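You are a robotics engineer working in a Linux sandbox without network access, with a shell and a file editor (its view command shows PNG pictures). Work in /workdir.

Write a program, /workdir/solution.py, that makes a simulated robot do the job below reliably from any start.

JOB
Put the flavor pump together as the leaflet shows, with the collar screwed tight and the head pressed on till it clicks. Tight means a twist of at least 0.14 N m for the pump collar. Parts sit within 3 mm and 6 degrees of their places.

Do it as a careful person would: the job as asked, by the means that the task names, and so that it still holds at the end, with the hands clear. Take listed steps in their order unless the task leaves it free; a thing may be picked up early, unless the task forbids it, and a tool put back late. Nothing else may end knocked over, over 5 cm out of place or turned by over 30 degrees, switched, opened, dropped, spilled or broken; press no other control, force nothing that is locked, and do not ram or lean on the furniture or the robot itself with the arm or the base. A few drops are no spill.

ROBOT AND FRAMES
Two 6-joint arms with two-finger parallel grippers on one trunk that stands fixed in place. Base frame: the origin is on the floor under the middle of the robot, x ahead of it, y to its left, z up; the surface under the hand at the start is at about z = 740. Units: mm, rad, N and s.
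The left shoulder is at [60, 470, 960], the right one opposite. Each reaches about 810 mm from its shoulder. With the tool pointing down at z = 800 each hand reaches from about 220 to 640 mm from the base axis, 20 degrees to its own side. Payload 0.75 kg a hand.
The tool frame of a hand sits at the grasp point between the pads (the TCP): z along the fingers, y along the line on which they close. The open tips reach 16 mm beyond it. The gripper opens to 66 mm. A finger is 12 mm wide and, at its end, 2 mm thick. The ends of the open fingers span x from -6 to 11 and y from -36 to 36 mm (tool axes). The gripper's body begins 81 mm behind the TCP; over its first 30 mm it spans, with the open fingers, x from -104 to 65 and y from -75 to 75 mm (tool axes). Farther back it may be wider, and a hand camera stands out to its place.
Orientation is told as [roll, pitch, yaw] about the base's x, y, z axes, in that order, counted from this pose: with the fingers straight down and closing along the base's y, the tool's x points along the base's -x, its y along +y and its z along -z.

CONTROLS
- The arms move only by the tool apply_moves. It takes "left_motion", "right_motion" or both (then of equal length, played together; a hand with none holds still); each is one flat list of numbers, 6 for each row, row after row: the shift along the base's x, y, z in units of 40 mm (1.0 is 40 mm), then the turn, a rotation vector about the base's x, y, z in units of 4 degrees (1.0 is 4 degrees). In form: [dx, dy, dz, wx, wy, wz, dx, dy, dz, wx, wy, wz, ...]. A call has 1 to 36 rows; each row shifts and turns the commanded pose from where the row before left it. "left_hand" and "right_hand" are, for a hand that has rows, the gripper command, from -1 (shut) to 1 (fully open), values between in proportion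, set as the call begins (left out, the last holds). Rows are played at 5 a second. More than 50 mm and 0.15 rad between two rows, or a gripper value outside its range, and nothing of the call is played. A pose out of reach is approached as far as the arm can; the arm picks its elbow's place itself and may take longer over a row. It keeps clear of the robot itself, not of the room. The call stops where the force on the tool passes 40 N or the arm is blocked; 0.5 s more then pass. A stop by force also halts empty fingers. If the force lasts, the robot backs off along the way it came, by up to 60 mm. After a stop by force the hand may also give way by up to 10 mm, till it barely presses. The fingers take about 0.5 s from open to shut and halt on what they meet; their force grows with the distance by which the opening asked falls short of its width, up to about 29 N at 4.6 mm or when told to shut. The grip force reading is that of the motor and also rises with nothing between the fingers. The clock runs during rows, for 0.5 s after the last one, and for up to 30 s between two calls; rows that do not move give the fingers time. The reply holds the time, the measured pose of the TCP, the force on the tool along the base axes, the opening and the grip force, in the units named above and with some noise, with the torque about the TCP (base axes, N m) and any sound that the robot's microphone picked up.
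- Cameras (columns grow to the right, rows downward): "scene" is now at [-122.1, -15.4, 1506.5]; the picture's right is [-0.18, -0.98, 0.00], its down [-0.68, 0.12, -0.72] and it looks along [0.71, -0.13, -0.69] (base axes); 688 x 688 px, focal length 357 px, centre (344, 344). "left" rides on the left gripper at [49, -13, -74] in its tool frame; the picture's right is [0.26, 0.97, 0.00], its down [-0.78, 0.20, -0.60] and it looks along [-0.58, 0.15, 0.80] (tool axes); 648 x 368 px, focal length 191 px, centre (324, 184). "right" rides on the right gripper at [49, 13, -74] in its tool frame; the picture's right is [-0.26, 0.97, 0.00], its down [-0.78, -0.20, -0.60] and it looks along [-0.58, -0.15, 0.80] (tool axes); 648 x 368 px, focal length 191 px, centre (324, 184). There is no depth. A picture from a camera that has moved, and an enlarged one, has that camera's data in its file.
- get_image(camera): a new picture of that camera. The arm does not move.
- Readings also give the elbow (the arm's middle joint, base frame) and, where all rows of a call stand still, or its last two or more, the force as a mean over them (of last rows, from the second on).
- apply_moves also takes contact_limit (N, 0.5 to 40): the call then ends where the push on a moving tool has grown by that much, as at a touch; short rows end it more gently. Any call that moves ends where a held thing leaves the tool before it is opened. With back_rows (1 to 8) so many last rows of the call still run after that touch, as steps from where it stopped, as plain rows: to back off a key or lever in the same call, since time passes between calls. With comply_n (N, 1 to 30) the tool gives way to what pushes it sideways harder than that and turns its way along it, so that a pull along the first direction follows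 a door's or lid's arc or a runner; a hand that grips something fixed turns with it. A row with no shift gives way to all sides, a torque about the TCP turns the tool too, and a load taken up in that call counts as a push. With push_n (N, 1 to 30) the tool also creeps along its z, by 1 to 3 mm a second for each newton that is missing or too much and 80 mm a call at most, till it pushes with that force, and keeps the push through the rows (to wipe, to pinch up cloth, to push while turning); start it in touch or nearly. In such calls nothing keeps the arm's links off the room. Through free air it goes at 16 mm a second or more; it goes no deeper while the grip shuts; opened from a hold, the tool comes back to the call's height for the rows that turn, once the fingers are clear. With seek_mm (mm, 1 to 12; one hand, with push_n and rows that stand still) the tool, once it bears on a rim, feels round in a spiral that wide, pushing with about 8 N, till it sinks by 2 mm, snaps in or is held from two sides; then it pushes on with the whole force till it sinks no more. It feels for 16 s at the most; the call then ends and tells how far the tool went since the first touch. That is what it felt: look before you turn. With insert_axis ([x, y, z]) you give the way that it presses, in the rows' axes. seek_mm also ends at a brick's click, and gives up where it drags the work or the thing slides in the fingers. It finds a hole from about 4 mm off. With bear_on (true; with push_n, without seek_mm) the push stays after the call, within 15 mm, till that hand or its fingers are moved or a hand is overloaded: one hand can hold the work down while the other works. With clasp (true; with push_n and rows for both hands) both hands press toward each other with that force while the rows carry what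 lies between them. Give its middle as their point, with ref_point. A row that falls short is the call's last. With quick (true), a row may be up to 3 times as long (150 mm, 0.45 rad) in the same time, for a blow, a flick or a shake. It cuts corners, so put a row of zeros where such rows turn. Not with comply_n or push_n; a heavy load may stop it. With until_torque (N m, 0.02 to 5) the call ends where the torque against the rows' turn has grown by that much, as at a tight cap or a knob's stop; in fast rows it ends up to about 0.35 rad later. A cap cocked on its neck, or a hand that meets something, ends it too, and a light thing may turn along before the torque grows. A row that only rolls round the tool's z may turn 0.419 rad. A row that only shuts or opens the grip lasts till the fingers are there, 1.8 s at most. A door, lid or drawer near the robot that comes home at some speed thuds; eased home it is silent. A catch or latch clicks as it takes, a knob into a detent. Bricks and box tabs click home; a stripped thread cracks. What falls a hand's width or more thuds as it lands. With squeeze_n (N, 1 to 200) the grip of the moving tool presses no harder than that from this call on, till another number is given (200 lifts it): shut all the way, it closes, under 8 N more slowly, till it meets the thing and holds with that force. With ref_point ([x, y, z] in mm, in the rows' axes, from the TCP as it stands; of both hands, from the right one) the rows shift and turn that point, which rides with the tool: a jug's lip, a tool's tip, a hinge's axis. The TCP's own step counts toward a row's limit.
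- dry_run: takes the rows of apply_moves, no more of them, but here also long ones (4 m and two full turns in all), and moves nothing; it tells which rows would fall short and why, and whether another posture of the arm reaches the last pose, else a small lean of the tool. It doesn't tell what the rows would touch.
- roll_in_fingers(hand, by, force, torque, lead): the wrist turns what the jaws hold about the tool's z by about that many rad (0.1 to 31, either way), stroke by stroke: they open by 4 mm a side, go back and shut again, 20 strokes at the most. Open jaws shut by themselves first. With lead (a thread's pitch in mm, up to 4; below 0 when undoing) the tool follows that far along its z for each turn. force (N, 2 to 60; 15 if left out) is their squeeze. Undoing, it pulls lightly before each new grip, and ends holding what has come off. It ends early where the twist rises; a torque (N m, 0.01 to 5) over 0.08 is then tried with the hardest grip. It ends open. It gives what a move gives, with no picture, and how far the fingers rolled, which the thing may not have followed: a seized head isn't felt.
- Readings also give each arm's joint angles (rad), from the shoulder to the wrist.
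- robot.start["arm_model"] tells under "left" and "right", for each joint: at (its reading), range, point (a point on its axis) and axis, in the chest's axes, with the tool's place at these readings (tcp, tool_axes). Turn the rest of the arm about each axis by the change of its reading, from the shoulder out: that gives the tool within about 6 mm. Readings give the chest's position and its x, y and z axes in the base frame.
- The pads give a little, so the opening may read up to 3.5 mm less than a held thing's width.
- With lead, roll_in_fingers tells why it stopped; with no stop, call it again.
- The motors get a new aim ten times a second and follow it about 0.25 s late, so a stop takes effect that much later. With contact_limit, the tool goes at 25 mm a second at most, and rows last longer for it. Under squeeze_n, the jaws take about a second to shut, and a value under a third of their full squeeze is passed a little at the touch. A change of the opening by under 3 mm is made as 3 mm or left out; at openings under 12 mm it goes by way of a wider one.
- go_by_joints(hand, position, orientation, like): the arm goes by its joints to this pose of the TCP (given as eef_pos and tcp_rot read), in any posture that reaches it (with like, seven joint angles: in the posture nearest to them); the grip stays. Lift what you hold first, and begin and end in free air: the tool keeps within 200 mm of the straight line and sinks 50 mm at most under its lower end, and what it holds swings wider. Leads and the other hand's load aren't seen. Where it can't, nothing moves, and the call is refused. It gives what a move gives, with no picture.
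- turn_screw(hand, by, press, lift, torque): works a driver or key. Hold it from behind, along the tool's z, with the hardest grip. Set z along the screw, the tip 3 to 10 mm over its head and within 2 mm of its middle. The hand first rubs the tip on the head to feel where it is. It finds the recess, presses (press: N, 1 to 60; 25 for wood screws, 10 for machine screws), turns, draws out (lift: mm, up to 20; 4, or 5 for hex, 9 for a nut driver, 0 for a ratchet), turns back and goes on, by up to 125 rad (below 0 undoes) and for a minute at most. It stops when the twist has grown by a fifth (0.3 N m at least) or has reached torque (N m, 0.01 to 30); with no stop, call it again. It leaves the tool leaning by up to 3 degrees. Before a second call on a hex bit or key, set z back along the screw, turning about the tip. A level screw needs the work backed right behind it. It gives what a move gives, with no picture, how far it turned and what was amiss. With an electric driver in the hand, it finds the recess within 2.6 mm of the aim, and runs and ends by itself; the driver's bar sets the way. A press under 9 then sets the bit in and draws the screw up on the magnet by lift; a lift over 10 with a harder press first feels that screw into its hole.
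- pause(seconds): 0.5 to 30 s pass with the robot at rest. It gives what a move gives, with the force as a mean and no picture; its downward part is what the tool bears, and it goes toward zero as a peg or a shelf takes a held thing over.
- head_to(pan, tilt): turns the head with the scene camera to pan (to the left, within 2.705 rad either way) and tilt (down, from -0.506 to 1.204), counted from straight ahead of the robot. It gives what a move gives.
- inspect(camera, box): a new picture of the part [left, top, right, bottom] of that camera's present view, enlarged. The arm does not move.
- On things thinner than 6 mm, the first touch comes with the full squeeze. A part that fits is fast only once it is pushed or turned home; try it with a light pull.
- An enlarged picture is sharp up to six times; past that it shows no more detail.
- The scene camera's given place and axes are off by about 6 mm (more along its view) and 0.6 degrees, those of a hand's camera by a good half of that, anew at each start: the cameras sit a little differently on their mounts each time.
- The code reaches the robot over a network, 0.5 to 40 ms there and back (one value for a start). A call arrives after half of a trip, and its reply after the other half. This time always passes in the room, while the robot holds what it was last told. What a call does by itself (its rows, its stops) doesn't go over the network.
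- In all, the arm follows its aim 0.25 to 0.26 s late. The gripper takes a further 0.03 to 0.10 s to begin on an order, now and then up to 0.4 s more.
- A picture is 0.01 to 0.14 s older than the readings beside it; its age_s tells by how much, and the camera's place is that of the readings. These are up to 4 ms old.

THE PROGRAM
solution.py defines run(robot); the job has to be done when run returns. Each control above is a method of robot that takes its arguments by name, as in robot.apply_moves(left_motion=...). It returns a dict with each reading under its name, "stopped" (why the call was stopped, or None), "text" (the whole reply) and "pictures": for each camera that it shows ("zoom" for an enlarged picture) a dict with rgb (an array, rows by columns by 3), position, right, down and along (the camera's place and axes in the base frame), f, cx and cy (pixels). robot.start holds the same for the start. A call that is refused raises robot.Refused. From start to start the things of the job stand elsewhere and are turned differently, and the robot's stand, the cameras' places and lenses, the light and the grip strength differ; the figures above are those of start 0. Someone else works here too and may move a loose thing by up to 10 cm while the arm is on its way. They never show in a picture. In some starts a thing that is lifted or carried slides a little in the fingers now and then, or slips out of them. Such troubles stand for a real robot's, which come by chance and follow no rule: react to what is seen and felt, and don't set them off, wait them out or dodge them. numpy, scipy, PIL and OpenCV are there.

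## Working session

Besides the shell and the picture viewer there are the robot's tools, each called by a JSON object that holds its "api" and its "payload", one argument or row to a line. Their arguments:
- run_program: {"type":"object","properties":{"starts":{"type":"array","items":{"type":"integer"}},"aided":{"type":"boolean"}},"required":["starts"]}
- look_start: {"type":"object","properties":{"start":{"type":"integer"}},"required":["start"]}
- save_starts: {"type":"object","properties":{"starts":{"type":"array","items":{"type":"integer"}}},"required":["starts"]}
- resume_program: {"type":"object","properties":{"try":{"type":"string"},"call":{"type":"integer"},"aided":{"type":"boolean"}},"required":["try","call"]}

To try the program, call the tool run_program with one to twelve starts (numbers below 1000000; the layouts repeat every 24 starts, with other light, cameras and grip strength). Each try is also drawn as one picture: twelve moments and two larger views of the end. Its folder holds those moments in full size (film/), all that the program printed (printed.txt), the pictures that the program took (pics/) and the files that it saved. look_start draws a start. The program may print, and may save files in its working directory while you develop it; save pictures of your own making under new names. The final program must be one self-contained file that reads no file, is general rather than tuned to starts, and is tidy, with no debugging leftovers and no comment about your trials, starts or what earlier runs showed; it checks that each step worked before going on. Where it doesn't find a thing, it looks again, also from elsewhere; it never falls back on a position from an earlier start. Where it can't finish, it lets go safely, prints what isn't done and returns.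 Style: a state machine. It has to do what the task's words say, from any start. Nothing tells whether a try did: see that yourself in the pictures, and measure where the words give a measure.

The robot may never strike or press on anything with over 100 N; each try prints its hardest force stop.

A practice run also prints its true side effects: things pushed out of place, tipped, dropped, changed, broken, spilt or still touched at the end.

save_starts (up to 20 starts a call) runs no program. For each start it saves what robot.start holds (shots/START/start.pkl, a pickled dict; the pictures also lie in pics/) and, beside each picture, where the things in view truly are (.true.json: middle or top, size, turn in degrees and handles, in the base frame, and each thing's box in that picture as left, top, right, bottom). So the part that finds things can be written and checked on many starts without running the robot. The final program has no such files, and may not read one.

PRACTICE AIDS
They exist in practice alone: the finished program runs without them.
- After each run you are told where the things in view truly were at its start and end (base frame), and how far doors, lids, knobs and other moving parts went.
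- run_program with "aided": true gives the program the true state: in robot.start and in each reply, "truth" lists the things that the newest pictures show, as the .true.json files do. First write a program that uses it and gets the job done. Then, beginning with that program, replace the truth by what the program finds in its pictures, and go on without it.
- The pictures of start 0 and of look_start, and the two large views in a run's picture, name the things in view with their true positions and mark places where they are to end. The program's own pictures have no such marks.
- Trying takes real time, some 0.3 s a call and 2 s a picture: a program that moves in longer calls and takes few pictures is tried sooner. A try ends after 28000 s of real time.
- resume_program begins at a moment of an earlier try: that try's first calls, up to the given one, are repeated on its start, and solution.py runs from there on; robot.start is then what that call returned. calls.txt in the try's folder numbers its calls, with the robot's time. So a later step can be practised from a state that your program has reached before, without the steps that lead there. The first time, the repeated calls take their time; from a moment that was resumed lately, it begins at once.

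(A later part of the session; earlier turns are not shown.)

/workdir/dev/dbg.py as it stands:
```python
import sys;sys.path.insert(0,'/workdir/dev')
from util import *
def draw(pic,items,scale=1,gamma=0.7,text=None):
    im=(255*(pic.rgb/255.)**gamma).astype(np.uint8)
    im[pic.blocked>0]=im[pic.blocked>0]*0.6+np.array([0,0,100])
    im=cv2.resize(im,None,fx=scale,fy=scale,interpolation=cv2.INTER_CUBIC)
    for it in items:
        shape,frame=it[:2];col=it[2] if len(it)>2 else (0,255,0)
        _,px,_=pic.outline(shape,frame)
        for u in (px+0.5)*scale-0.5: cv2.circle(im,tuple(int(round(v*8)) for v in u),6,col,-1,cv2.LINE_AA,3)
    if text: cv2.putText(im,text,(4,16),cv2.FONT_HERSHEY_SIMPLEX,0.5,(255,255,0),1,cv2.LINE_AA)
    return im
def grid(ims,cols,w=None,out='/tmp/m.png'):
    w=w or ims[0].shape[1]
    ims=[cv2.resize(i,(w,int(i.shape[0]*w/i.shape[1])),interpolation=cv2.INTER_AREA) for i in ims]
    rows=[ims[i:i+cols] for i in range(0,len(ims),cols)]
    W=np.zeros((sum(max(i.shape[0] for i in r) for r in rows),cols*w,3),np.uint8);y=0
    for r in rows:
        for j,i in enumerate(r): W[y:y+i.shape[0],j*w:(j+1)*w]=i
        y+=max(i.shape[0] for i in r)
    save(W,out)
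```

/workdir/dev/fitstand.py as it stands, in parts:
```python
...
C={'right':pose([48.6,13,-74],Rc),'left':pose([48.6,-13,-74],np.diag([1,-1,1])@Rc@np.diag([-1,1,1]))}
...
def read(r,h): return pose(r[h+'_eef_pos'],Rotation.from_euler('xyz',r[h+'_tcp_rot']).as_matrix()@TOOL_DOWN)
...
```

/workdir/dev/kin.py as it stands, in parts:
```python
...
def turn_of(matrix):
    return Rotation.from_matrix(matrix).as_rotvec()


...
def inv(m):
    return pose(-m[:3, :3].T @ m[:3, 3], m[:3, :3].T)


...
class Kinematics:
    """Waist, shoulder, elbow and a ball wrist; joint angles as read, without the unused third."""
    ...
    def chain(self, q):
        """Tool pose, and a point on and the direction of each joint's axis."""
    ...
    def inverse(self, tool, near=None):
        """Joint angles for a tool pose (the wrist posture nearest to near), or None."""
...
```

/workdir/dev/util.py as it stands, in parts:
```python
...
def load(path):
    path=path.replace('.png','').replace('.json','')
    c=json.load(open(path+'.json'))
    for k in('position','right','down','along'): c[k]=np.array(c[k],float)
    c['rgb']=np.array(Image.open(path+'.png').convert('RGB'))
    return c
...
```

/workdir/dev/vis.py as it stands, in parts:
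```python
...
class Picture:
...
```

```bash
cd /workdir
cat > /tmp/a.py <<'EOF'
import sys;sys.path.insert(0,'/workdir/dev')
from fitstand import *
for run in('006_start0','006_start1','006_start6'):
  log=pickle.load(open(f'runs/{run}/log.pkl','rb'))
  for h in('left','right'):
    X=[]
    for e in log:
        if e['cam']==h:
            m=inv(C[h])@inv(read(e['reply'],h))@Picture(e['pic']).pose;X.append(np.r_[m[:3,3],np.degrees(turn_of(m[:3,:3]))])
    print(run,h,np.mean(X,0),np.std(X,0),X[0])
# stiffness from force readings
rec=pickle.load(open('runs/009_start0/rec.pkl','rb'))
K=Kinematics(pickle.load(open('shots/0/start.pkl','rb'))['arm_model']['right'],np.array([0,0,960.]))
log=pickle.load(open('runs/009_start0/log.pkl','rb'))
L=[];Tq=[]
for e in log:
    tag,cmd,T,q,clk,F=rec[e['i']];r=e['reply']
    _,P,A=K.chain(q);F=np.array(r['right_mean force']);M=np.array(r['right_torque'])
    Tq.append([A[j]@(np.cross(T[:3,3]-P[j],F)/1000+M) for j in range(6)]);L.append(K.inverse(cmd)-K.inverse(T))
L=np.array(L);Tq=np.array(Tq)
for j in range(6):
    k=np.polyfit(L[:,j],Tq[:,j],1);print(j,k,'centre %.1f mrad'%(-k[1]/k[0]*1000),'resid',(Tq[:,j]-np.polyval(k,L[:,j])).std().round(3),'range',Tq[:,j].min().round(2),Tq[:,j].max().round(2))
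EOF
python3 /tmp/a.py
```

```text
006_start0 left [ 0.48  0.05  0.94  0.03 -0.12  0.06] [0.46 0.23 0.24 0.05 0.04 0.03] [-0.27  0.46  0.9   0.03 -0.12  0.12]
006_start0 right [-0.45  0.21  0.12  0.05 -0.02 -0.08] [0.17 0.21 0.16 0.04 0.04 0.03] [-0.33  0.52  0.34  0.02 -0.05 -0.03]
006_start1 left [-0.57 -0.67 -0.15  0.07 -0.08  0.1 ] [0.18 0.22 0.33 0.04 0.05 0.03] [-0.17 -1.04 -0.22  0.03 -0.07  0.05]
006_start1 right [ 0.1   0.06 -0.    0.02 -0.01 -0.02] [0.25 0.21 0.18 0.03 0.05 0.03] [-0.5  -0.33  0.02  0.01  0.06  0.04]
006_start6 left [ 0.3  -0.06  1.01  0.1   0.04 -0.  ] [0.52 0.18 0.18 0.04 0.05 0.03] [-0.58  0.14  0.8   0.08  0.01  0.05]
006_start6 right [-0.4   0.1  -0.1   0.12  0.11 -0.06] [0.11 0.15 0.28 0.04 0.04 0.03] [-0.7   0.07 -0.46  0.12  0.16 -0.07]Traceback (most recent call last):
  File "/tmp/a.py", line 18, in <module>
    _,P,A=K.chain(q);F=np.array(r['right_mean force']);M=np.array(r['right_torque'])
                                ~^^^^^^^^^^^^^^^^^^^^
KeyError: 'right_mean force'
```

```bash
cd /workdir; ls; ls dev runs shots
```

```text
dev
pics
runs
shots
solution.py
start0
dev:
arm0.py
dbg.py
fitstand.py
kin.py
mini.py
mont.py
util.py
vis.py

runs:
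002_start0
004_start0
005_start0
006_start0
006_start1
006_start6
007_start0
008_start0
008_start1
009_start0

shots:
0
1
10
11
12
13
2
3
4
5
6
7
8
9
```

```bash
cd /workdir/dev; cat kin.py vis.py
```

```text
import numpy as np
from scipy.spatial.transform import Rotation

UP = np.array([0.0, 0.0, 1.0])
TOOL_DOWN = np.diag([-1.0, 1.0, -1.0])


def turn(vector):
    return Rotation.from_rotvec(vector).as_matrix()


def turn_of(matrix):
    return Rotation.from_matrix(matrix).as_rotvec()


def about(axis, angle):
    c, s = np.cos(angle), np.sin(angle)
    i, j = (axis + 1) % 3, (axis + 2) % 3
    m = np.eye(3)
    m[i, i], m[i, j], m[j, i], m[j, j] = c, -s, s, c
    return m


def pose(point, axes=None):
    m = np.eye(4)
    m[:3, 3] = point
    if axes is not None:
        m[:3, :3] = axes
    return m


def inv(m):
    return pose(-m[:3, :3].T @ m[:3, 3], m[:3, :3].T)


def apply(m, points):
    return np.asarray(points) @ m[:3, :3].T + m[:3, 3]


def wrap(angle, period=2 * np.pi):
    return (angle + period / 2) % period - period / 2


def tool_axes(yaw, tilt):
    """Fingers leaning from straight down by tilt towards the heading yaw, closing level."""
    return about(2, yaw) @ about(1, -tilt) @ TOOL_DOWN


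class Kinematics:
    """Waist, shoulder, elbow and a ball wrist; joint angles as read, without the unused third."""

    def __init__(self, model, chest):
        points, at = np.array(model["point"]), model["at"]
        self.shoulder = points[1] + chest
        self.upper = np.linalg.norm(points[3] - points[1])
        self.fore = np.linalg.norm(points[5] - points[3])
        self.hand = np.linalg.norm(model["tcp"] - points[5])
        self.crook = np.arccos((points[3] - points[1])[2] / self.upper) - at[1]
        self.side = np.sign(model["axis"][0][2])
        self.limits = np.delete(np.array(model["range"]), 2, axis=0)

    def chain(self, q):
        """Tool pose, and a point on and the direction of each joint's axis."""
        s = self.side
        waist = about(2, s * q[0])
        elbow = self.shoulder + waist @ about(1, q[1] + self.crook) @ UP * self.upper
        fore = waist @ about(1, q[1] + q[2])
        wrist = elbow + fore[:, 2] * self.fore
        rolled = fore @ about(2, s * q[3])
        axes = rolled @ about(1, q[4]) @ about(2, s * q[5])
        points = np.array([self.shoulder, self.shoulder, elbow, wrist, wrist, wrist])
        lines = np.array([s * UP, waist[:, 1], waist[:, 1], s * fore[:, 2], rolled[:, 1], s * axes[:, 2]])
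        return pose(wrist + axes[:, 2] * self.hand, axes), points, lines

    def forward(self, q):
        return self.chain(q)[0]

    def inverse(self, tool, near=None):
        """Joint angles for a tool pose (the wrist posture nearest to near), or None."""
        s = self.side
        d = tool[:3, 3] - tool[:3, 2] * self.hand - self.shoulder
        span = np.linalg.norm(d)
        bend = (span ** 2 - self.upper ** 2 - self.fore ** 2) / (2 * self.upper * self.fore)
        if abs(bend) >= 1:
            return None
        bend = np.arccos(bend)
        heading = np.arctan2(d[1], d[0])
        lean = np.arccos(d[2] / span) - np.arctan2(self.fore * np.sin(bend), self.upper + self.fore * np.cos(bend))
        m = (about(2, heading) @ about(1, lean + bend)).T @ tool[:3, :3]
        pitch = np.arccos(np.clip(m[2, 2], -1, 1))
        a, b = np.arctan2(m[1, 2], m[0, 2]), np.arctan2(m[2, 1], -m[2, 0])
        arm = [s * heading, lean - self.crook, bend + self.crook]
        options = np.array([arm + [s * a, pitch, s * b], arm + [s * wrap(a + np.pi), -pitch, s * wrap(b + np.pi)]])
        near = np.zeros(6) if near is None else near
        return options[np.argmin(np.abs(options - near)[:, [3, 5]].sum(1))]
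import cv2


def nudge(x):
    """Small rigid motion: three shifts and a rotation vector."""
    return pose(x[:3], turn(x[3:6]))


class Loft:
    """Body swept along z. Its section is a core rectangle grown by the profile's radius."""

    def __init__(self, profile, rims=(), core=(0, 0), at=(0, 0, 0), axes=None, sides=True):
        self.profile = np.array(profile, float)
        self.rims = [self.profile[i] for i in rims]
        self.core = np.array(core, float)
        self.frame = pose(at, axes)
        self.sides = sides

    def holds(self, points, margin):
        p = apply(inv(self.frame), points)
        radius, z = self.profile.T
        out = np.maximum(np.abs(p[..., :2]) - self.core, 0)
        return ((p[..., 2] > z[0] + margin) & (p[..., 2] < z[-1] - margin)
                & (np.hypot(out[..., 0], out[..., 1]) < np.interp(p[..., 2], z, radius) - margin))

    def rim(self, radius, z, step):
        count = 4 * int(np.ceil(max(np.pi * radius / 2 / step, 2)))
        a = (np.arange(count) + 0.5) * 2 * np.pi / count
        out = np.column_stack([np.cos(a), np.sin(a)])
        points, normals = [out * radius + np.sign(out) * self.core], [out]
        for k in (0, 1):
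            count = int(2 * self.core[1 - k] / step)
            run = ((np.arange(count) + 0.5) / max(count, 1) * 2 - 1) * self.core[1 - k]
            for s in (-1, 1):
                out = np.tile(np.eye(2)[k] * s, (count, 1))
                points.append(out * (self.core[k] + radius) + np.outer(run, np.eye(2)[1 - k]))
                normals.append(out)
        points, normals = np.vstack(points), np.vstack(normals)
        return (np.column_stack([points, np.full(len(points), z)]),
                np.column_stack([-normals[:, 1], normals[:, 0], np.zeros(len(points))]))

    def flanks(self, eye, step):
        for (r0, z0), (r1, z1) in zip(self.profile[:-1], self.profile[1:]):
            count = int(np.hypot(r1 - r0, z1 - z0) / step + 0.5)
            if z1 - z0 < 0.2 or not count:
                continue
            t = (np.arange(count) + 0.5) / count
            for corner in {(sx * self.core[0], sy * self.core[1]) for sx in (-1, 1) for sy in (-1, 1)}:
                d = eye[:2] - corner
                cosine = (r0 + (r1 - r0) / (z1 - z0) * (eye[2] - z0)) / max(np.hypot(*d), 1e-6)
                for s in (-1, 1) if abs(cosine) < 1 else ():
                    a = np.arctan2(d[1], d[0]) + s * np.arccos(cosine)
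                    out = np.array([np.cos(a), np.sin(a)])
                    if (out * corner >= 0).all():
                        way = np.append(out * (r1 - r0), z1 - z0)
                        yield (np.append(corner + out * r0, z0) + np.outer(t, way),
                               np.tile(way / np.linalg.norm(way), (count, 1)))

    def edges(self, eye, step):
        found = [self.rim(r, z, step) for r, z in self.rims]
        if self.sides:
            found += self.flanks(apply(inv(self.frame), eye), step)
        return [(apply(self.frame, p), t @ self.frame[:3, :3].T) for p, t in found]


class Shape:
    def __init__(self, solids, hollows=(), clear=False):
        self.solids, self.hollows, self.clear = solids, hollows, clear

    def holds(self, points, margin=0.0):
        inside = np.any([s.holds(points, margin) for s in self.solids], axis=0)
        for hollow in self.hollows:
            inside &= ~hollow.holds(points, -margin - 0.01)
        return inside

    def hides(self, points, eye, margin=0.25):
        ways = eye - points
        lengths = np.linalg.norm(ways, axis=1)[:, None]
        steps = np.minimum(np.cumsum(np.linspace(0.7, 6.0, 70)), lengths) / lengths
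        return self.holds(points[:, None] + steps[..., None] * ways[:, None], margin).any(1)

    def edges(self, eye, step):
        found = [e for loft in [*self.solids, *self.hollows] for e in loft.edges(eye, step)]
        points, tangents = np.vstack([p for p, _ in found]), np.vstack([t for _, t in found])
        seen = ~self.hides(points, eye)
        return points[seen], tangents[seen]


class Picture:
    def __init__(self, data):
        self.rgb = data["rgb"]
        self.f, self.centre = data["f"], np.array([data["cx"], data["cy"]]) - 0.5
        u, _, vt = np.linalg.svd(np.array([data["right"], data["down"], data["along"]]).T)
        self.pose = pose(data["position"], u @ vt)
        self.size = np.array(self.rgb.shape[1::-1])
        self.blocked = np.zeros(self.rgb.shape[:2], np.uint8)
        r, g, b = np.moveaxis(np.log(self.rgb.astype(np.float32) + 25), 2, 0)
        self.tone = cv2.GaussianBlur(np.dstack([(r + g + b) / 3, r - g, g - b]), (0, 0), 0.8)

    def pixels(self, points):
        """Pixels of points given in the camera's frame."""
        return self.centre + self.f * points[..., :2] / np.maximum(points[..., 2:], 1.0)

    def sample(self, pixels, image=None):
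        pixels = pixels.astype(np.float32)
        return cv2.remap(self.tone if image is None else image, pixels[..., 0], pixels[..., 1],
                         cv2.INTER_LINEAR, borderMode=cv2.BORDER_REPLICATE)

    def outline(self, shape, frame, spacing=6.0):
        """Visible edge points of a shape that sits at frame in the camera: points, pixels, normals."""
        eye = inv(frame)[:3, 3]
        points, tangents = shape.edges(eye, spacing * max(np.linalg.norm(eye), 60) / self.f)
        seen = apply(frame, points)
        pixels = self.pixels(seen)
        run = self.pixels(apply(frame, points + 0.05 * tangents)) - pixels
        length = np.linalg.norm(run, axis=1)
        keep = (seen[:, 2] > 15) & (pixels > 3).all(1) & (pixels < self.size - 4).all(1)
        keep &= length * seen[:, 2] > 0.01 * self.f
        index = np.round(pixels[keep]).astype(int)
        keep[keep] = self.blocked[index[:, 1], index[:, 0]] == 0
        return points[keep], pixels[keep], (run[keep] / length[keep, None]) @ [[0, 1], [-1, 0]]

    def steps_across(self, pixels, normals, reach):
        """Edges on each point's normal: their offsets and their weights from 0 to 1."""
        offsets = np.arange(-reach - 2, reach + 3, dtype=float)
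        line = pixels[:, None] + offsets[:, None] * normals[:, None]
        along = normals @ [[0, 1], [-1, 0]]
        strips = [self.sample(line + k * along[:, None]) for k in (-2.5, -1.2, 0, 1.2, 2.5)]
        profile = np.mean(strips, axis=0)
        across = np.linalg.norm(profile[:, 2:] - profile[:, :-2], axis=2) / 2
        askew = np.linalg.norm(strips[4] - strips[0], axis=2)[:, 2:-2] / 5
        low, mid, high = across[:, :-2], across[:, 1:-1], across[:, 2:]
        peak = (mid > low) & (mid >= high)
        shift = np.where(peak, 0.5 * (low - high) / np.minimum(low - 2 * mid + high, -1e-9), 0)
        return offsets[2:-2] + shift, peak * mid ** 2 / (mid ** 2 + 0.012 ** 2 + 8 * askew ** 2)

    def edge_maps(self, blur):
        """How much each pixel looks like an edge, for twelve directions of the normal."""
        tone = cv2.GaussianBlur(self.tone, (0, 0), 0.6 * blur)
        gx, gy = (cv2.Sobel(tone, cv2.CV_32F, *d) / 8 for d in ((1, 0), (0, 1)))
        xx, xy, yy = (gx * gx).sum(2), (gx * gy).sum(2), (gy * gy).sum(2)
        maps = []
        for a in np.arange(12) * np.pi / 12:
            c, s = np.float32(np.cos(a)), np.float32(np.sin(a))
            across = c * c * xx + 2 * c * s * xy + s * s * yy
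            m = across / (across + 10 * (xx + yy - across) + (0.008 / blur) ** 2)
            maps.append(cv2.GaussianBlur(m, (0, 0), 0.7 * blur))
        return maps


def sweep(picture, outlines, reach, blur=1.5):
    """Slides outlines over a picture: (score, index of the outline, shift) of each, best first."""
    maps = [np.pad(m, reach + 1, constant_values=0.1) for m in picture.edge_maps(blur)]
    found, n = [], 2 * reach + 1
    for index, (pixels, normals) in enumerate(outlines):
        if len(pixels) < 8:
            continue
        total = np.zeros((n, n), np.float32)
        bins = np.round(np.arctan2(normals[:, 1], normals[:, 0]) * 12 / np.pi).astype(int) % 12
        for (u, v), k in zip(np.round(pixels).astype(int) + 1, bins):
            total += maps[k][v:v + n, u:u + n]
        v, u = np.unravel_index(total.argmax(), total.shape)
        found.append((total[v, u] / len(pixels), index, np.array([u - reach, v - reach], float)))
    return sorted(found, key=lambda f: -f[0])


def fit(sightings, spread, start=None, widths=(5, 3, 2, 1.2, 0.8)):
    """Moves outlines onto the pictures' edges.

    sightings(x) lists (picture, shape, frame in the camera) for parameters x, whose prior is a
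    zero-mean Gaussian of the given spread. Returns x, its information matrix and, for each sighting,
    the share of its outline that found an edge.
    """
    spread = np.asarray(spread, float)
    z = np.zeros(len(spread)) if start is None else start / spread
    for width in widths:
        base = sightings(z * spread)
        moved = [sightings((z + 1e-3 * e) * spread) for e in np.eye(len(z))]
        blocks = []
        for k, (picture, shape, frame) in enumerate(base):
            points, pixels, normals = picture.outline(shape, frame)
            if len(points) < 3:
                blocks.append(None)
                continue
            slopes = np.column_stack([((picture.pixels(apply(m[k][2], points)) - pixels) * normals).sum(1) / 1e-3
                                      for m in moved])
            blocks.append((slopes, *picture.steps_across(pixels, normals, int(3 * width + 2))))
        step = np.zeros(len(z))
        for _ in range(6):
            info, pull, shares = np.eye(len(z)), -z.copy(), []
            for block in blocks:
                if block is None:
                    shares.append(0.0)
                    continue
                slopes, offsets, weights = block
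                near = weights * np.exp(-0.5 * ((offsets - (slopes @ step)[:, None]) / width) ** 2)
                shares.append(near.max(1).mean())
                near = near / (near.sum(1, keepdims=True) + 0.15) / (4 * width ** 2)
                info += (slopes.T * near.sum(1)) @ slopes
                pull += slopes.T @ (near * offsets).sum(1)
            step = np.linalg.solve(info, pull)
        z = z + step
    return z * spread, info / np.outer(spread, spread), shares


class Fingers:
    """The straight edges by which the fingers show in their own hand's camera."""

    LINES = [((3.6, 0.1, 16.3), (-1.0, -0.1, 15.9), 4),
             ((-2.7, 0.1, 14.0), (-22.5, 5.65, -40.3), 24),
             ((7.05, 1.94, 17.3), (13.8, 15.0, -14.4), 20)]
    HULLS = [[(5, 0, 17), (-2.5, 0, 16.5), (5, 2, 17), (-26, 6, -47), (-22, 24, -47), (17, 6, -37), (17, 23, -37)],
             [(x, y, z) for x, z in ((16, -36), (22, -41), (26, -50), (22, -58), (17, -70), (-29, -57), (-26, -47))
              for y in (6.5, 28.5)]]

    def __init__(self, gap):
        self.gap = gap

    def spread(self, points):
        points = np.asarray(points, float) + [0, self.gap / 2, 0]
        return points, points * [1, -1, 1]

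    def edges(self, eye, step):
        runs = [p for a, b, count in self.LINES for p in self.spread(np.linspace(a, b, count))]
        return np.vstack(runs), np.vstack([np.gradient(p, axis=0) / np.linalg.norm(p[1] - p[0]) for p in runs])

    def block(self, picture, frame):
        for hull in self.HULLS:
            for points in self.spread(hull):
                block_hull(picture, apply(frame, points), 1.2 * picture.f / 100)


def block_hull(picture, points, margin):
    hull = cv2.convexHull(np.clip(picture.pixels(points), -3e4, 3e4).astype(np.int32))
    cv2.fillConvexPoly(picture.blocked, hull, 1)
    cv2.polylines(picture.blocked, [hull], True, 1, int(2 * margin + 1))
```

```bash
cd /workdir/dev; cat arm0.py fitstand.py dbg.py util.py mont.py
```

```text
import pickle
np.set_printoptions(precision=2,suppress=True,linewidth=160)
LOG=[]
def dump():
    pickle.dump(LOG,open('log.pkl','wb'))
class Arm:
    def __init__(s,robot,h):
        s.robot=robot;s.h=h;s.r=robot.start
        am=robot.start.get('arm_model') or pickle.load(open('/workdir/shots/0/start.pkl','rb'))['arm_model']
        s.kin=Kinematics(am[h],np.array([0,0,960.]))
        s.cmd=s.read()
    def read(s):
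        return pose(s.r[s.h+'_eef_pos'],Rotation.from_euler('xyz',s.r[s.h+'_tcp_rot']).as_matrix()@TOOL_DOWN)
    @property
    def q(s): return np.delete(s.r[s.h+'_joint angles'],2)
    def play(s,path,hold=1,grip=None,verbose=False,**kw):
        path=list(path)+[path[-1]]*hold
        if grip is not None: kw[s.h+'_hand']=float(grip)
        while path:
            rows=[];prev=s.cmd
            for T in path[:36]:
                rows+=list((T[:3,3]-prev[:3,3])/40)+list(np.degrees(turn_of(T[:3,:3]@prev[:3,:3].T))/4);prev=T
            s.r=s.robot.apply_moves(**{s.h+'_motion':[float(x) for x in rows]},**kw)
            s.cmd=prev;path=path[36:]
            if s.r['stopped']:
                s.cmd=s.read();break
        if verbose or s.r['stopped']: s.show()
        return s.r
    def joint(s,T,speed=1.,**kw):
        q0=s.kin.inverse(s.cmd,s.q);q1=s.kin.inverse(T)
        assert q1 is not None,'unreachable'
        pts=np.array([s.kin.forward(q0+(q1-q0)*t)[:3,3] for t in np.linspace(0,1,8)])
        n=int(np.ceil(max(1,np.linalg.norm(np.diff(pts,axis=0),axis=1).max()*7/25,np.abs(q1-q0).max()/0.07)/speed))
        return s.play([s.kin.forward(q0+(q1-q0)*(i+1)/n) for i in range(n)],**kw)
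    def line(s,T,step=10,astep=3,**kw):
        d=T[:3,3]-s.cmd[:3,3];w=turn_of(T[:3,:3]@s.cmd[:3,:3].T)
        n=int(max(1,np.ceil(np.linalg.norm(d)/step),np.ceil(np.degrees(np.linalg.norm(w))/astep)))
        return s.play([pose(s.cmd[:3,3]+d*(i+1)/n,turn(w*(i+1)/n)@s.cmd[:3,:3]) for i in range(n)],**kw)
    def by(s,d,**kw):
        return s.line(pose(s.cmd[:3,3]+d,s.cmd[:3,:3]),**kw)
    def show(s,tag=''):
        r=s.r;h=s.h;T=s.read()
        print(tag,h,'t',r['clock'],'p',T[:3,3],'err',T[:3,3]-s.cmd[:3,3],'rerr',np.degrees(turn_of(T[:3,:3]@s.cmd[:3,:3].T)),'F',r[h+'_wrist_force'],'M',r[h+'_torque'],'q',s.q,'gap',r[h+'_finger_gap'],r[h+'_grasp_force'],r['stopped'] or '')
    def snap(s,cam=None,box=None,tag=''):
        cam=cam or s.h
        r=s.robot.get_image(camera=cam) if box is None else s.robot.inspect(camera=cam,box=[float(b) for b in box])
        c=list(r['pictures'].values())[0]
        LOG.append(dict(tag=tag,cam=cam,pic=c,reply={k:v for k,v in s.r.items() if k not in('pictures','truth')},truth=r.get('truth')))
        s.truth={t['name']:t for t in r.get('truth',[])}
        return c
def TP(p,yaw,tilt): return pose(p,tool_axes(np.radians(yaw),np.radians(tilt)))
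def proj(c,p):
    d=np.array(p)-c['position'];z=d@c['along']
    return np.array([c['cx']+c['f']*(d@c['right'])/z,c['cy']+c['f']*(d@c['down'])/z])
def boxat(c,p,half):
    u=proj(c,p);H,W=c['rgb'].shape[:2];hy=half*H/W
    u=np.clip(u,[half,hy],[W-half,H-hy])
    return [u[0]-half,u[1]-hy,u[0]+half,u[1]+hy]
import sys;sys.path.insert(0,'/workdir/dev')
from dbg import *
exec(open('/workdir/dev/kin.py').read());exec(open('/workdir/dev/vis.py').read())
Rc=np.array([[-0.257,0.9664,0],[-0.7747,-0.206,-0.5977],[-0.5777,-0.1536,0.8017]]).T
u,_,vt=np.linalg.svd(Rc);Rc=u@vt
C={'right':pose([48.6,13,-74],Rc),'left':pose([48.6,-13,-74],np.diag([1,-1,1])@Rc@np.diag([-1,1,1]))}
def stand(w=29.5,y=42.5,r=21.5,yc=-34.7,a=55,b=85):
    return Shape([Loft([(12,0),(12,30)],rims=[1],core=(a-12,b-12),sides=False)],[Loft([(4,8),(4,30)],rims=[1],core=(w-4,w-4),at=(0,y,0),sides=False),Loft([(r,20),(r,30)],rims=[1],at=(0,yc,0),sides=False)])
STAND=stand()
def read(r,h): return pose(r[h+'_eef_pos'],Rotation.from_euler('xyz',r[h+'_tcp_rot']).as_matrix()@TOOL_DOWN)
def mounts(log):
    M={}
    for h in C:
        es=[e for e in log if e['cam']==h][:6]
        pics=[Picture(e['pic']) for e in es]
        x,_,sh=fit(lambda x:[(p,Fingers(66),inv(C[h]@nudge(x))) for p in pics],[2,2,3.5,.005,.005,.005],widths=(6,4,2,1.2,.8))
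        M[h]=C[h]@nudge(x)
    return M
if __name__=='__main__':
  out=[];ims=[]
  for run in sys.argv[1:]:
    log=pickle.load(open(run+'/log.pkl','rb'))
    t=[t for e in log for t in e['truth'] if t['name']=='pump stand'][0]
    S=pose([*t['centre'][:2],740],about(2,np.radians(t['yaw'])))
    M=mounts(log)
    for e in log:
        if e['tag']!='stand': continue
        h=e['cam'];pic=Picture(e['pic']);T=read(e['reply'],h)
        Fingers(66).block(pic,inv(M[h]))
        frame=lambda x:inv(T@nudge(x)@M[h])@S
        hyp=[np.array([0,0,0,a,b,c]) for a in(-.05,0,.05) for b in(-.06,0,.06) for c in(-.05,0,.05)]
        sc=sweep(pic,[pic.outline(STAND,frame(x))[1:] for x in hyp],25)
        best=None
        for s,i,d in sc[:3]:
            F=frame(hyp[i]);x0=hyp[i].copy();x0[:3]=-M[h][:3,:3]@np.r_[d,0]*(F@[0,0,30,1])[2]/pic.f
            x,info,sh=fit(lambda x:[(pic,STAND,frame(x))],[15,15,15,.08,.08,.08],x0,widths=(4,3,2,1.2,.8,.8))
            if best is None or sh[0]>best[2][0]: best=(x,info,sh)
        x,info,sh=best
        out.append(dict(run=run,h=h,T=T,x=x,info=info,sh=sh[0],q=np.delete(e['reply'][h+'_joint angles'],2),S=S,M=M[h],pic=e['pic'],F=e['reply'][h+'_wrist_force']))
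        ims.append(draw(pic,[(STAND,frame(np.zeros(6)),(255,0,0)),(STAND,frame(x))],text='%.2f'%sh[0]))
        if run==sys.argv[1]: print(h,'%.2f'%sh[0],T[:3,:3]@x[:3],np.degrees(T[:3,:3]@x[3:]),out[-1]['q'])
  pickle.dump(out,open('/tmp/standfits.pkl','wb'))
  grid(ims[0:32:4],2)
import sys;sys.path.insert(0,'/workdir/dev')
from util import *
def draw(pic,items,scale=1,gamma=0.7,text=None):
    im=(255*(pic.rgb/255.)**gamma).astype(np.uint8)
    im[pic.blocked>0]=im[pic.blocked>0]*0.6+np.array([0,0,100])
    im=cv2.resize(im,None,fx=scale,fy=scale,interpolation=cv2.INTER_CUBIC)
    for it in items:
        shape,frame=it[:2];col=it[2] if len(it)>2 else (0,255,0)
        _,px,_=pic.outline(shape,frame)
        for u in (px+0.5)*scale-0.5: cv2.circle(im,tuple(int(round(v*8)) for v in u),6,col,-1,cv2.LINE_AA,3)
    if text: cv2.putText(im,text,(4,16),cv2.FONT_HERSHEY_SIMPLEX,0.5,(255,255,0),1,cv2.LINE_AA)
    return im
def grid(ims,cols,w=None,out='/tmp/m.png'):
    w=w or ims[0].shape[1]
    ims=[cv2.resize(i,(w,int(i.shape[0]*w/i.shape[1])),interpolation=cv2.INTER_AREA) for i in ims]
    rows=[ims[i:i+cols] for i in range(0,len(ims),cols)]
    W=np.zeros((sum(max(i.shape[0] for i in r) for r in rows),cols*w,3),np.uint8);y=0
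    for r in rows:
        for j,i in enumerate(r): W[y:y+i.shape[0],j*w:(j+1)*w]=i
        y+=max(i.shape[0] for i in r)
    save(W,out)
import numpy as np, json, cv2, glob, os, pickle
from PIL import Image
np.set_printoptions(precision=2,suppress=True,linewidth=170)
def load(path):
    path=path.replace('.png','').replace('.json','')
    c=json.load(open(path+'.json'))
    for k in('position','right','down','along'): c[k]=np.array(c[k],float)
    c['rgb']=np.array(Image.open(path+'.png').convert('RGB'))
    return c
def proj(c,P):
    d=np.asarray(P,float)-c['position'];z=d@c['along']
    return np.stack([c['cx']+c['f']*(d@c['right'])/z,c['cy']+c['f']*(d@c['down'])/z],-1)
def rect(c,o,ex,ey,w,h,s=5,grid=10):
    xs=np.arange(-w*s,w*s+1)/s;ys=np.arange(h*s,-h*s-1,-1)/s
    P=np.array(o,float)+xs[None,:,None]*np.array(ex)+ys[:,None,None]*np.array(ey)
    uv=proj(c,P).astype(np.float32)-0.5
    im=cv2.remap(c['rgb'],uv[...,0],uv[...,1],cv2.INTER_CUBIC)
    im=(255*(im/255.)**0.7).astype(np.uint8)
    if grid:
        for x in range(-w//grid*grid,w+1,grid):
            for y in range(-h//grid*grid,h+1,grid):
                cv2.circle(im,(int((x+w)*s),int((h-y)*s)),2 if (x==0 or y==0) else 1,(255,0,0) if (x==0 or y==0) else (0,0,255),-1)
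    return im
def save(im,p='/tmp/m.png'): Image.fromarray(im).save(p)
import sys,glob,os
from PIL import Image,ImageDraw
def mont(files,cols,w,out='/tmp/m.png',gamma=None):
    ims=[Image.open(f).convert('RGB') for f in files]
    ims=[im.resize((w,int(im.height*w/im.width)),Image.LANCZOS) for im in ims]
    if gamma: ims=[im.point(lambda v:255*(v/255)**gamma) for im in ims]
    rows=[ims[i:i+cols] for i in range(0,len(ims),cols)]
    H=sum(max(i.height for i in r) for r in rows)
    W=Image.new('RGB',(cols*w,H));y=0;k=0
    for r in rows:
        for j,im in enumerate(r):
            W.paste(im,(j*w,y));ImageDraw.Draw(W).text((j*w+3,y+3),os.path.basename(files[k]),fill=(255,255,0));k+=1
        y+=max(i.height for i in r)
    W.save(out)
if __name__=='__main__':
    g=float(os.environ['G']) if 'G' in os.environ else None
    mont(sys.argv[3:],int(sys.argv[1]),int(sys.argv[2]),os.environ.get('O','/tmp/m.png'),g)
```

View /workdir/start0/pics/000_scene.png

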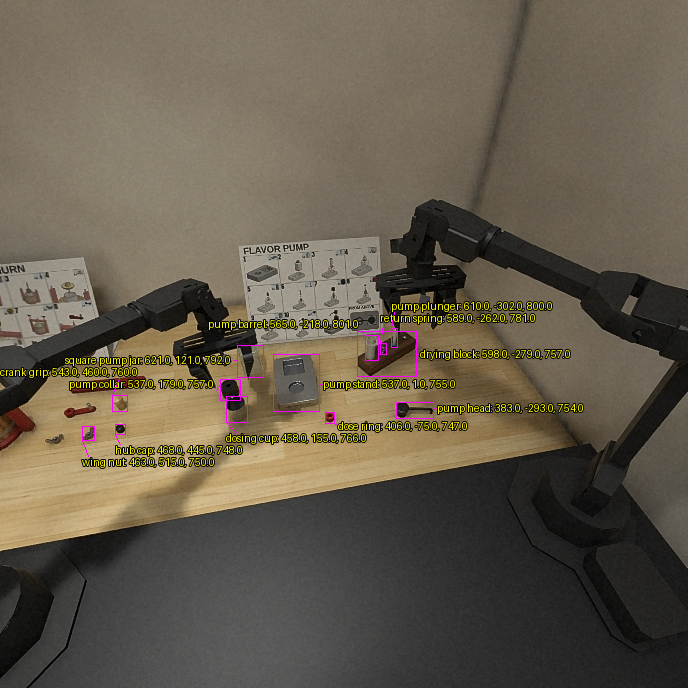

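```bash
cd /workdir; ls runs/005_start0/pics | grep png | tr '\n' ' '; ls shots/0 shots/0/pics; cat shots/0/pics/*scene.true.json | head -c 3000
```

```text
000_left.png 000_right.png 000_scene.png 004_zoom.png 005_zoom.png 006_zoom.png 007_zoom.png 009_right.png 010_zoom.png 011_zoom.png 012_zoom.png 015_right.png 016_zoom.png 017_zoom.png 018_zoom.png 019_zoom.png 022_right.png 027_right.png 030_right.png 036_left.png 037_zoom.png 038_zoom.png 040_left.png 041_zoom.png 045_left.png shots/0:
pics
start.pkl

shots/0/pics:
000_left.json
000_left.png
000_left.true.json
000_right.json
000_right.png
000_right.true.json
000_scene.json
000_scene.png
000_scene.true.json
{"time_s": 0.0, "things": [{"name": "pump stand", "centre": [537.0, 1.0, 755.0], "size": [110.0, 170.0, 30.0], "yaw": -89.0, "tilt": 0, "foot_top_z": [740.0, 770.0], "box": [273, 354, 319, 411]}, {"name": "square pump jar", "centre": [621.0, 121.0, 792.0], "size": [56.0, 56.0, 105.0], "yaw": -82.0, "tilt": 0, "foot_top_z": [740.0, 845.0], "box": [237, 345, 263, 377]}, {"name": "pump barrel", "centre": [565.0, -218.0, 801.0], "size": [35.0, 35.0, 110.0], "yaw": -62.0, "tilt": 0, "foot_top_z": [746.0, 856.0], "box": [365, 335, 378, 360]}, {"name": "return spring", "centre": [589.0, -262.0, 781.0], "size": [18.0, 18.0, 38.0], "yaw": -62.0, "tilt": 0, "foot_top_z": [762.0, 800.0], "box": [380, 343, 386, 354]}, {"name": "pump plunger", "centre": [610.0, -302.0, 800.0], "size": [18.0, 18.0, 74.0], "yaw": -62.0, "tilt": 0, "foot_top_z": [763.0, 837.0], "box": [391, 328, 397, 347]}, {"name": "dose ring", "centre": [406.0, -75.0, 747.0], "size": [22.0, 22.0, 14.0], "yaw": -78.0, "tilt": 0, "foot_top_z": [740.0, 754.0], "box": [325, 412, 334, 423]}, {"name": "dosing cup", "centre": [458.0, 155.0, 766.0], "size": [47.0, 46.0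, 52.0], "yaw": -104.0, "tilt": 0, "foot_top_z": [740.0, 792.0], "box": [226, 396, 247, 422]}, {"name": "pump collar", "centre": [537.0, 179.0, 757.0], "size": [45.0, 45.0, 34.0], "yaw": -117.0, "tilt": 0, "foot_top_z": [740.0, 774.0], "box": [220, 379, 240, 400]}, {"name": "pump head", "centre": [383.0, -293.0, 754.0], "size": [34.0, 99.0, 28.0], "yaw": -10.0, "tilt": 0, "foot_top_z": [740.0, 768.0], "box": [396, 402, 433, 418]}, {"name": "hub cap", "centre": [468.0, 445.0, 748.0], "size": [19.0, 19.0, 17.0], "yaw": -90.0, "tilt": 0, "foot_top_z": [740.0, 757.0], "box": [115, 424, 125, 434]}, {"name": "drying block", "centre": [598.0, -279.0, 757.0], "size": [190.0, 60.0, 34.0], "yaw": -62.0, "tilt": 0, "foot_top_z": [740.0, 774.0], "box": [357, 331, 416, 376]}, {"name": "crank grip", "centre": [543.0, 460.0, 760.0], "size": [26.0, 26.0, 41.0], "yaw": -90.0, "tilt": 0, "foot_top_z": [740.0, 781.0], "box": [112, 395, 127, 411]}, {"name": "wing nut", "centre": [463.0, 515.0, 750.0], "size": [36.0, 16.0, 20.0], "yaw": -20.0, "tilt": 0, "foot_top_z": [740.0, 759.0], "box": [82, 426, 94, 440]}]}
```

```bash
cd /workdir/runs/005_start0/pics; G=0.6 python3 /workdir/dev/mont.py 3 600 009_right.png 010_zoom.png 011_zoom.png 012_zoom.png 015_right.png 016_zoom.png 017_zoom.png 018_zoom.png 019_zoom.png 036_left.png 037_zoom.png 038_zoom.png; G=0.7 O=/tmp/m2.png python3 /workdir/dev/mont.py 2 688 004_zoom.png 005_zoom.png 006_zoom.png 007_zoom.png
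```

```text
(no output)
```

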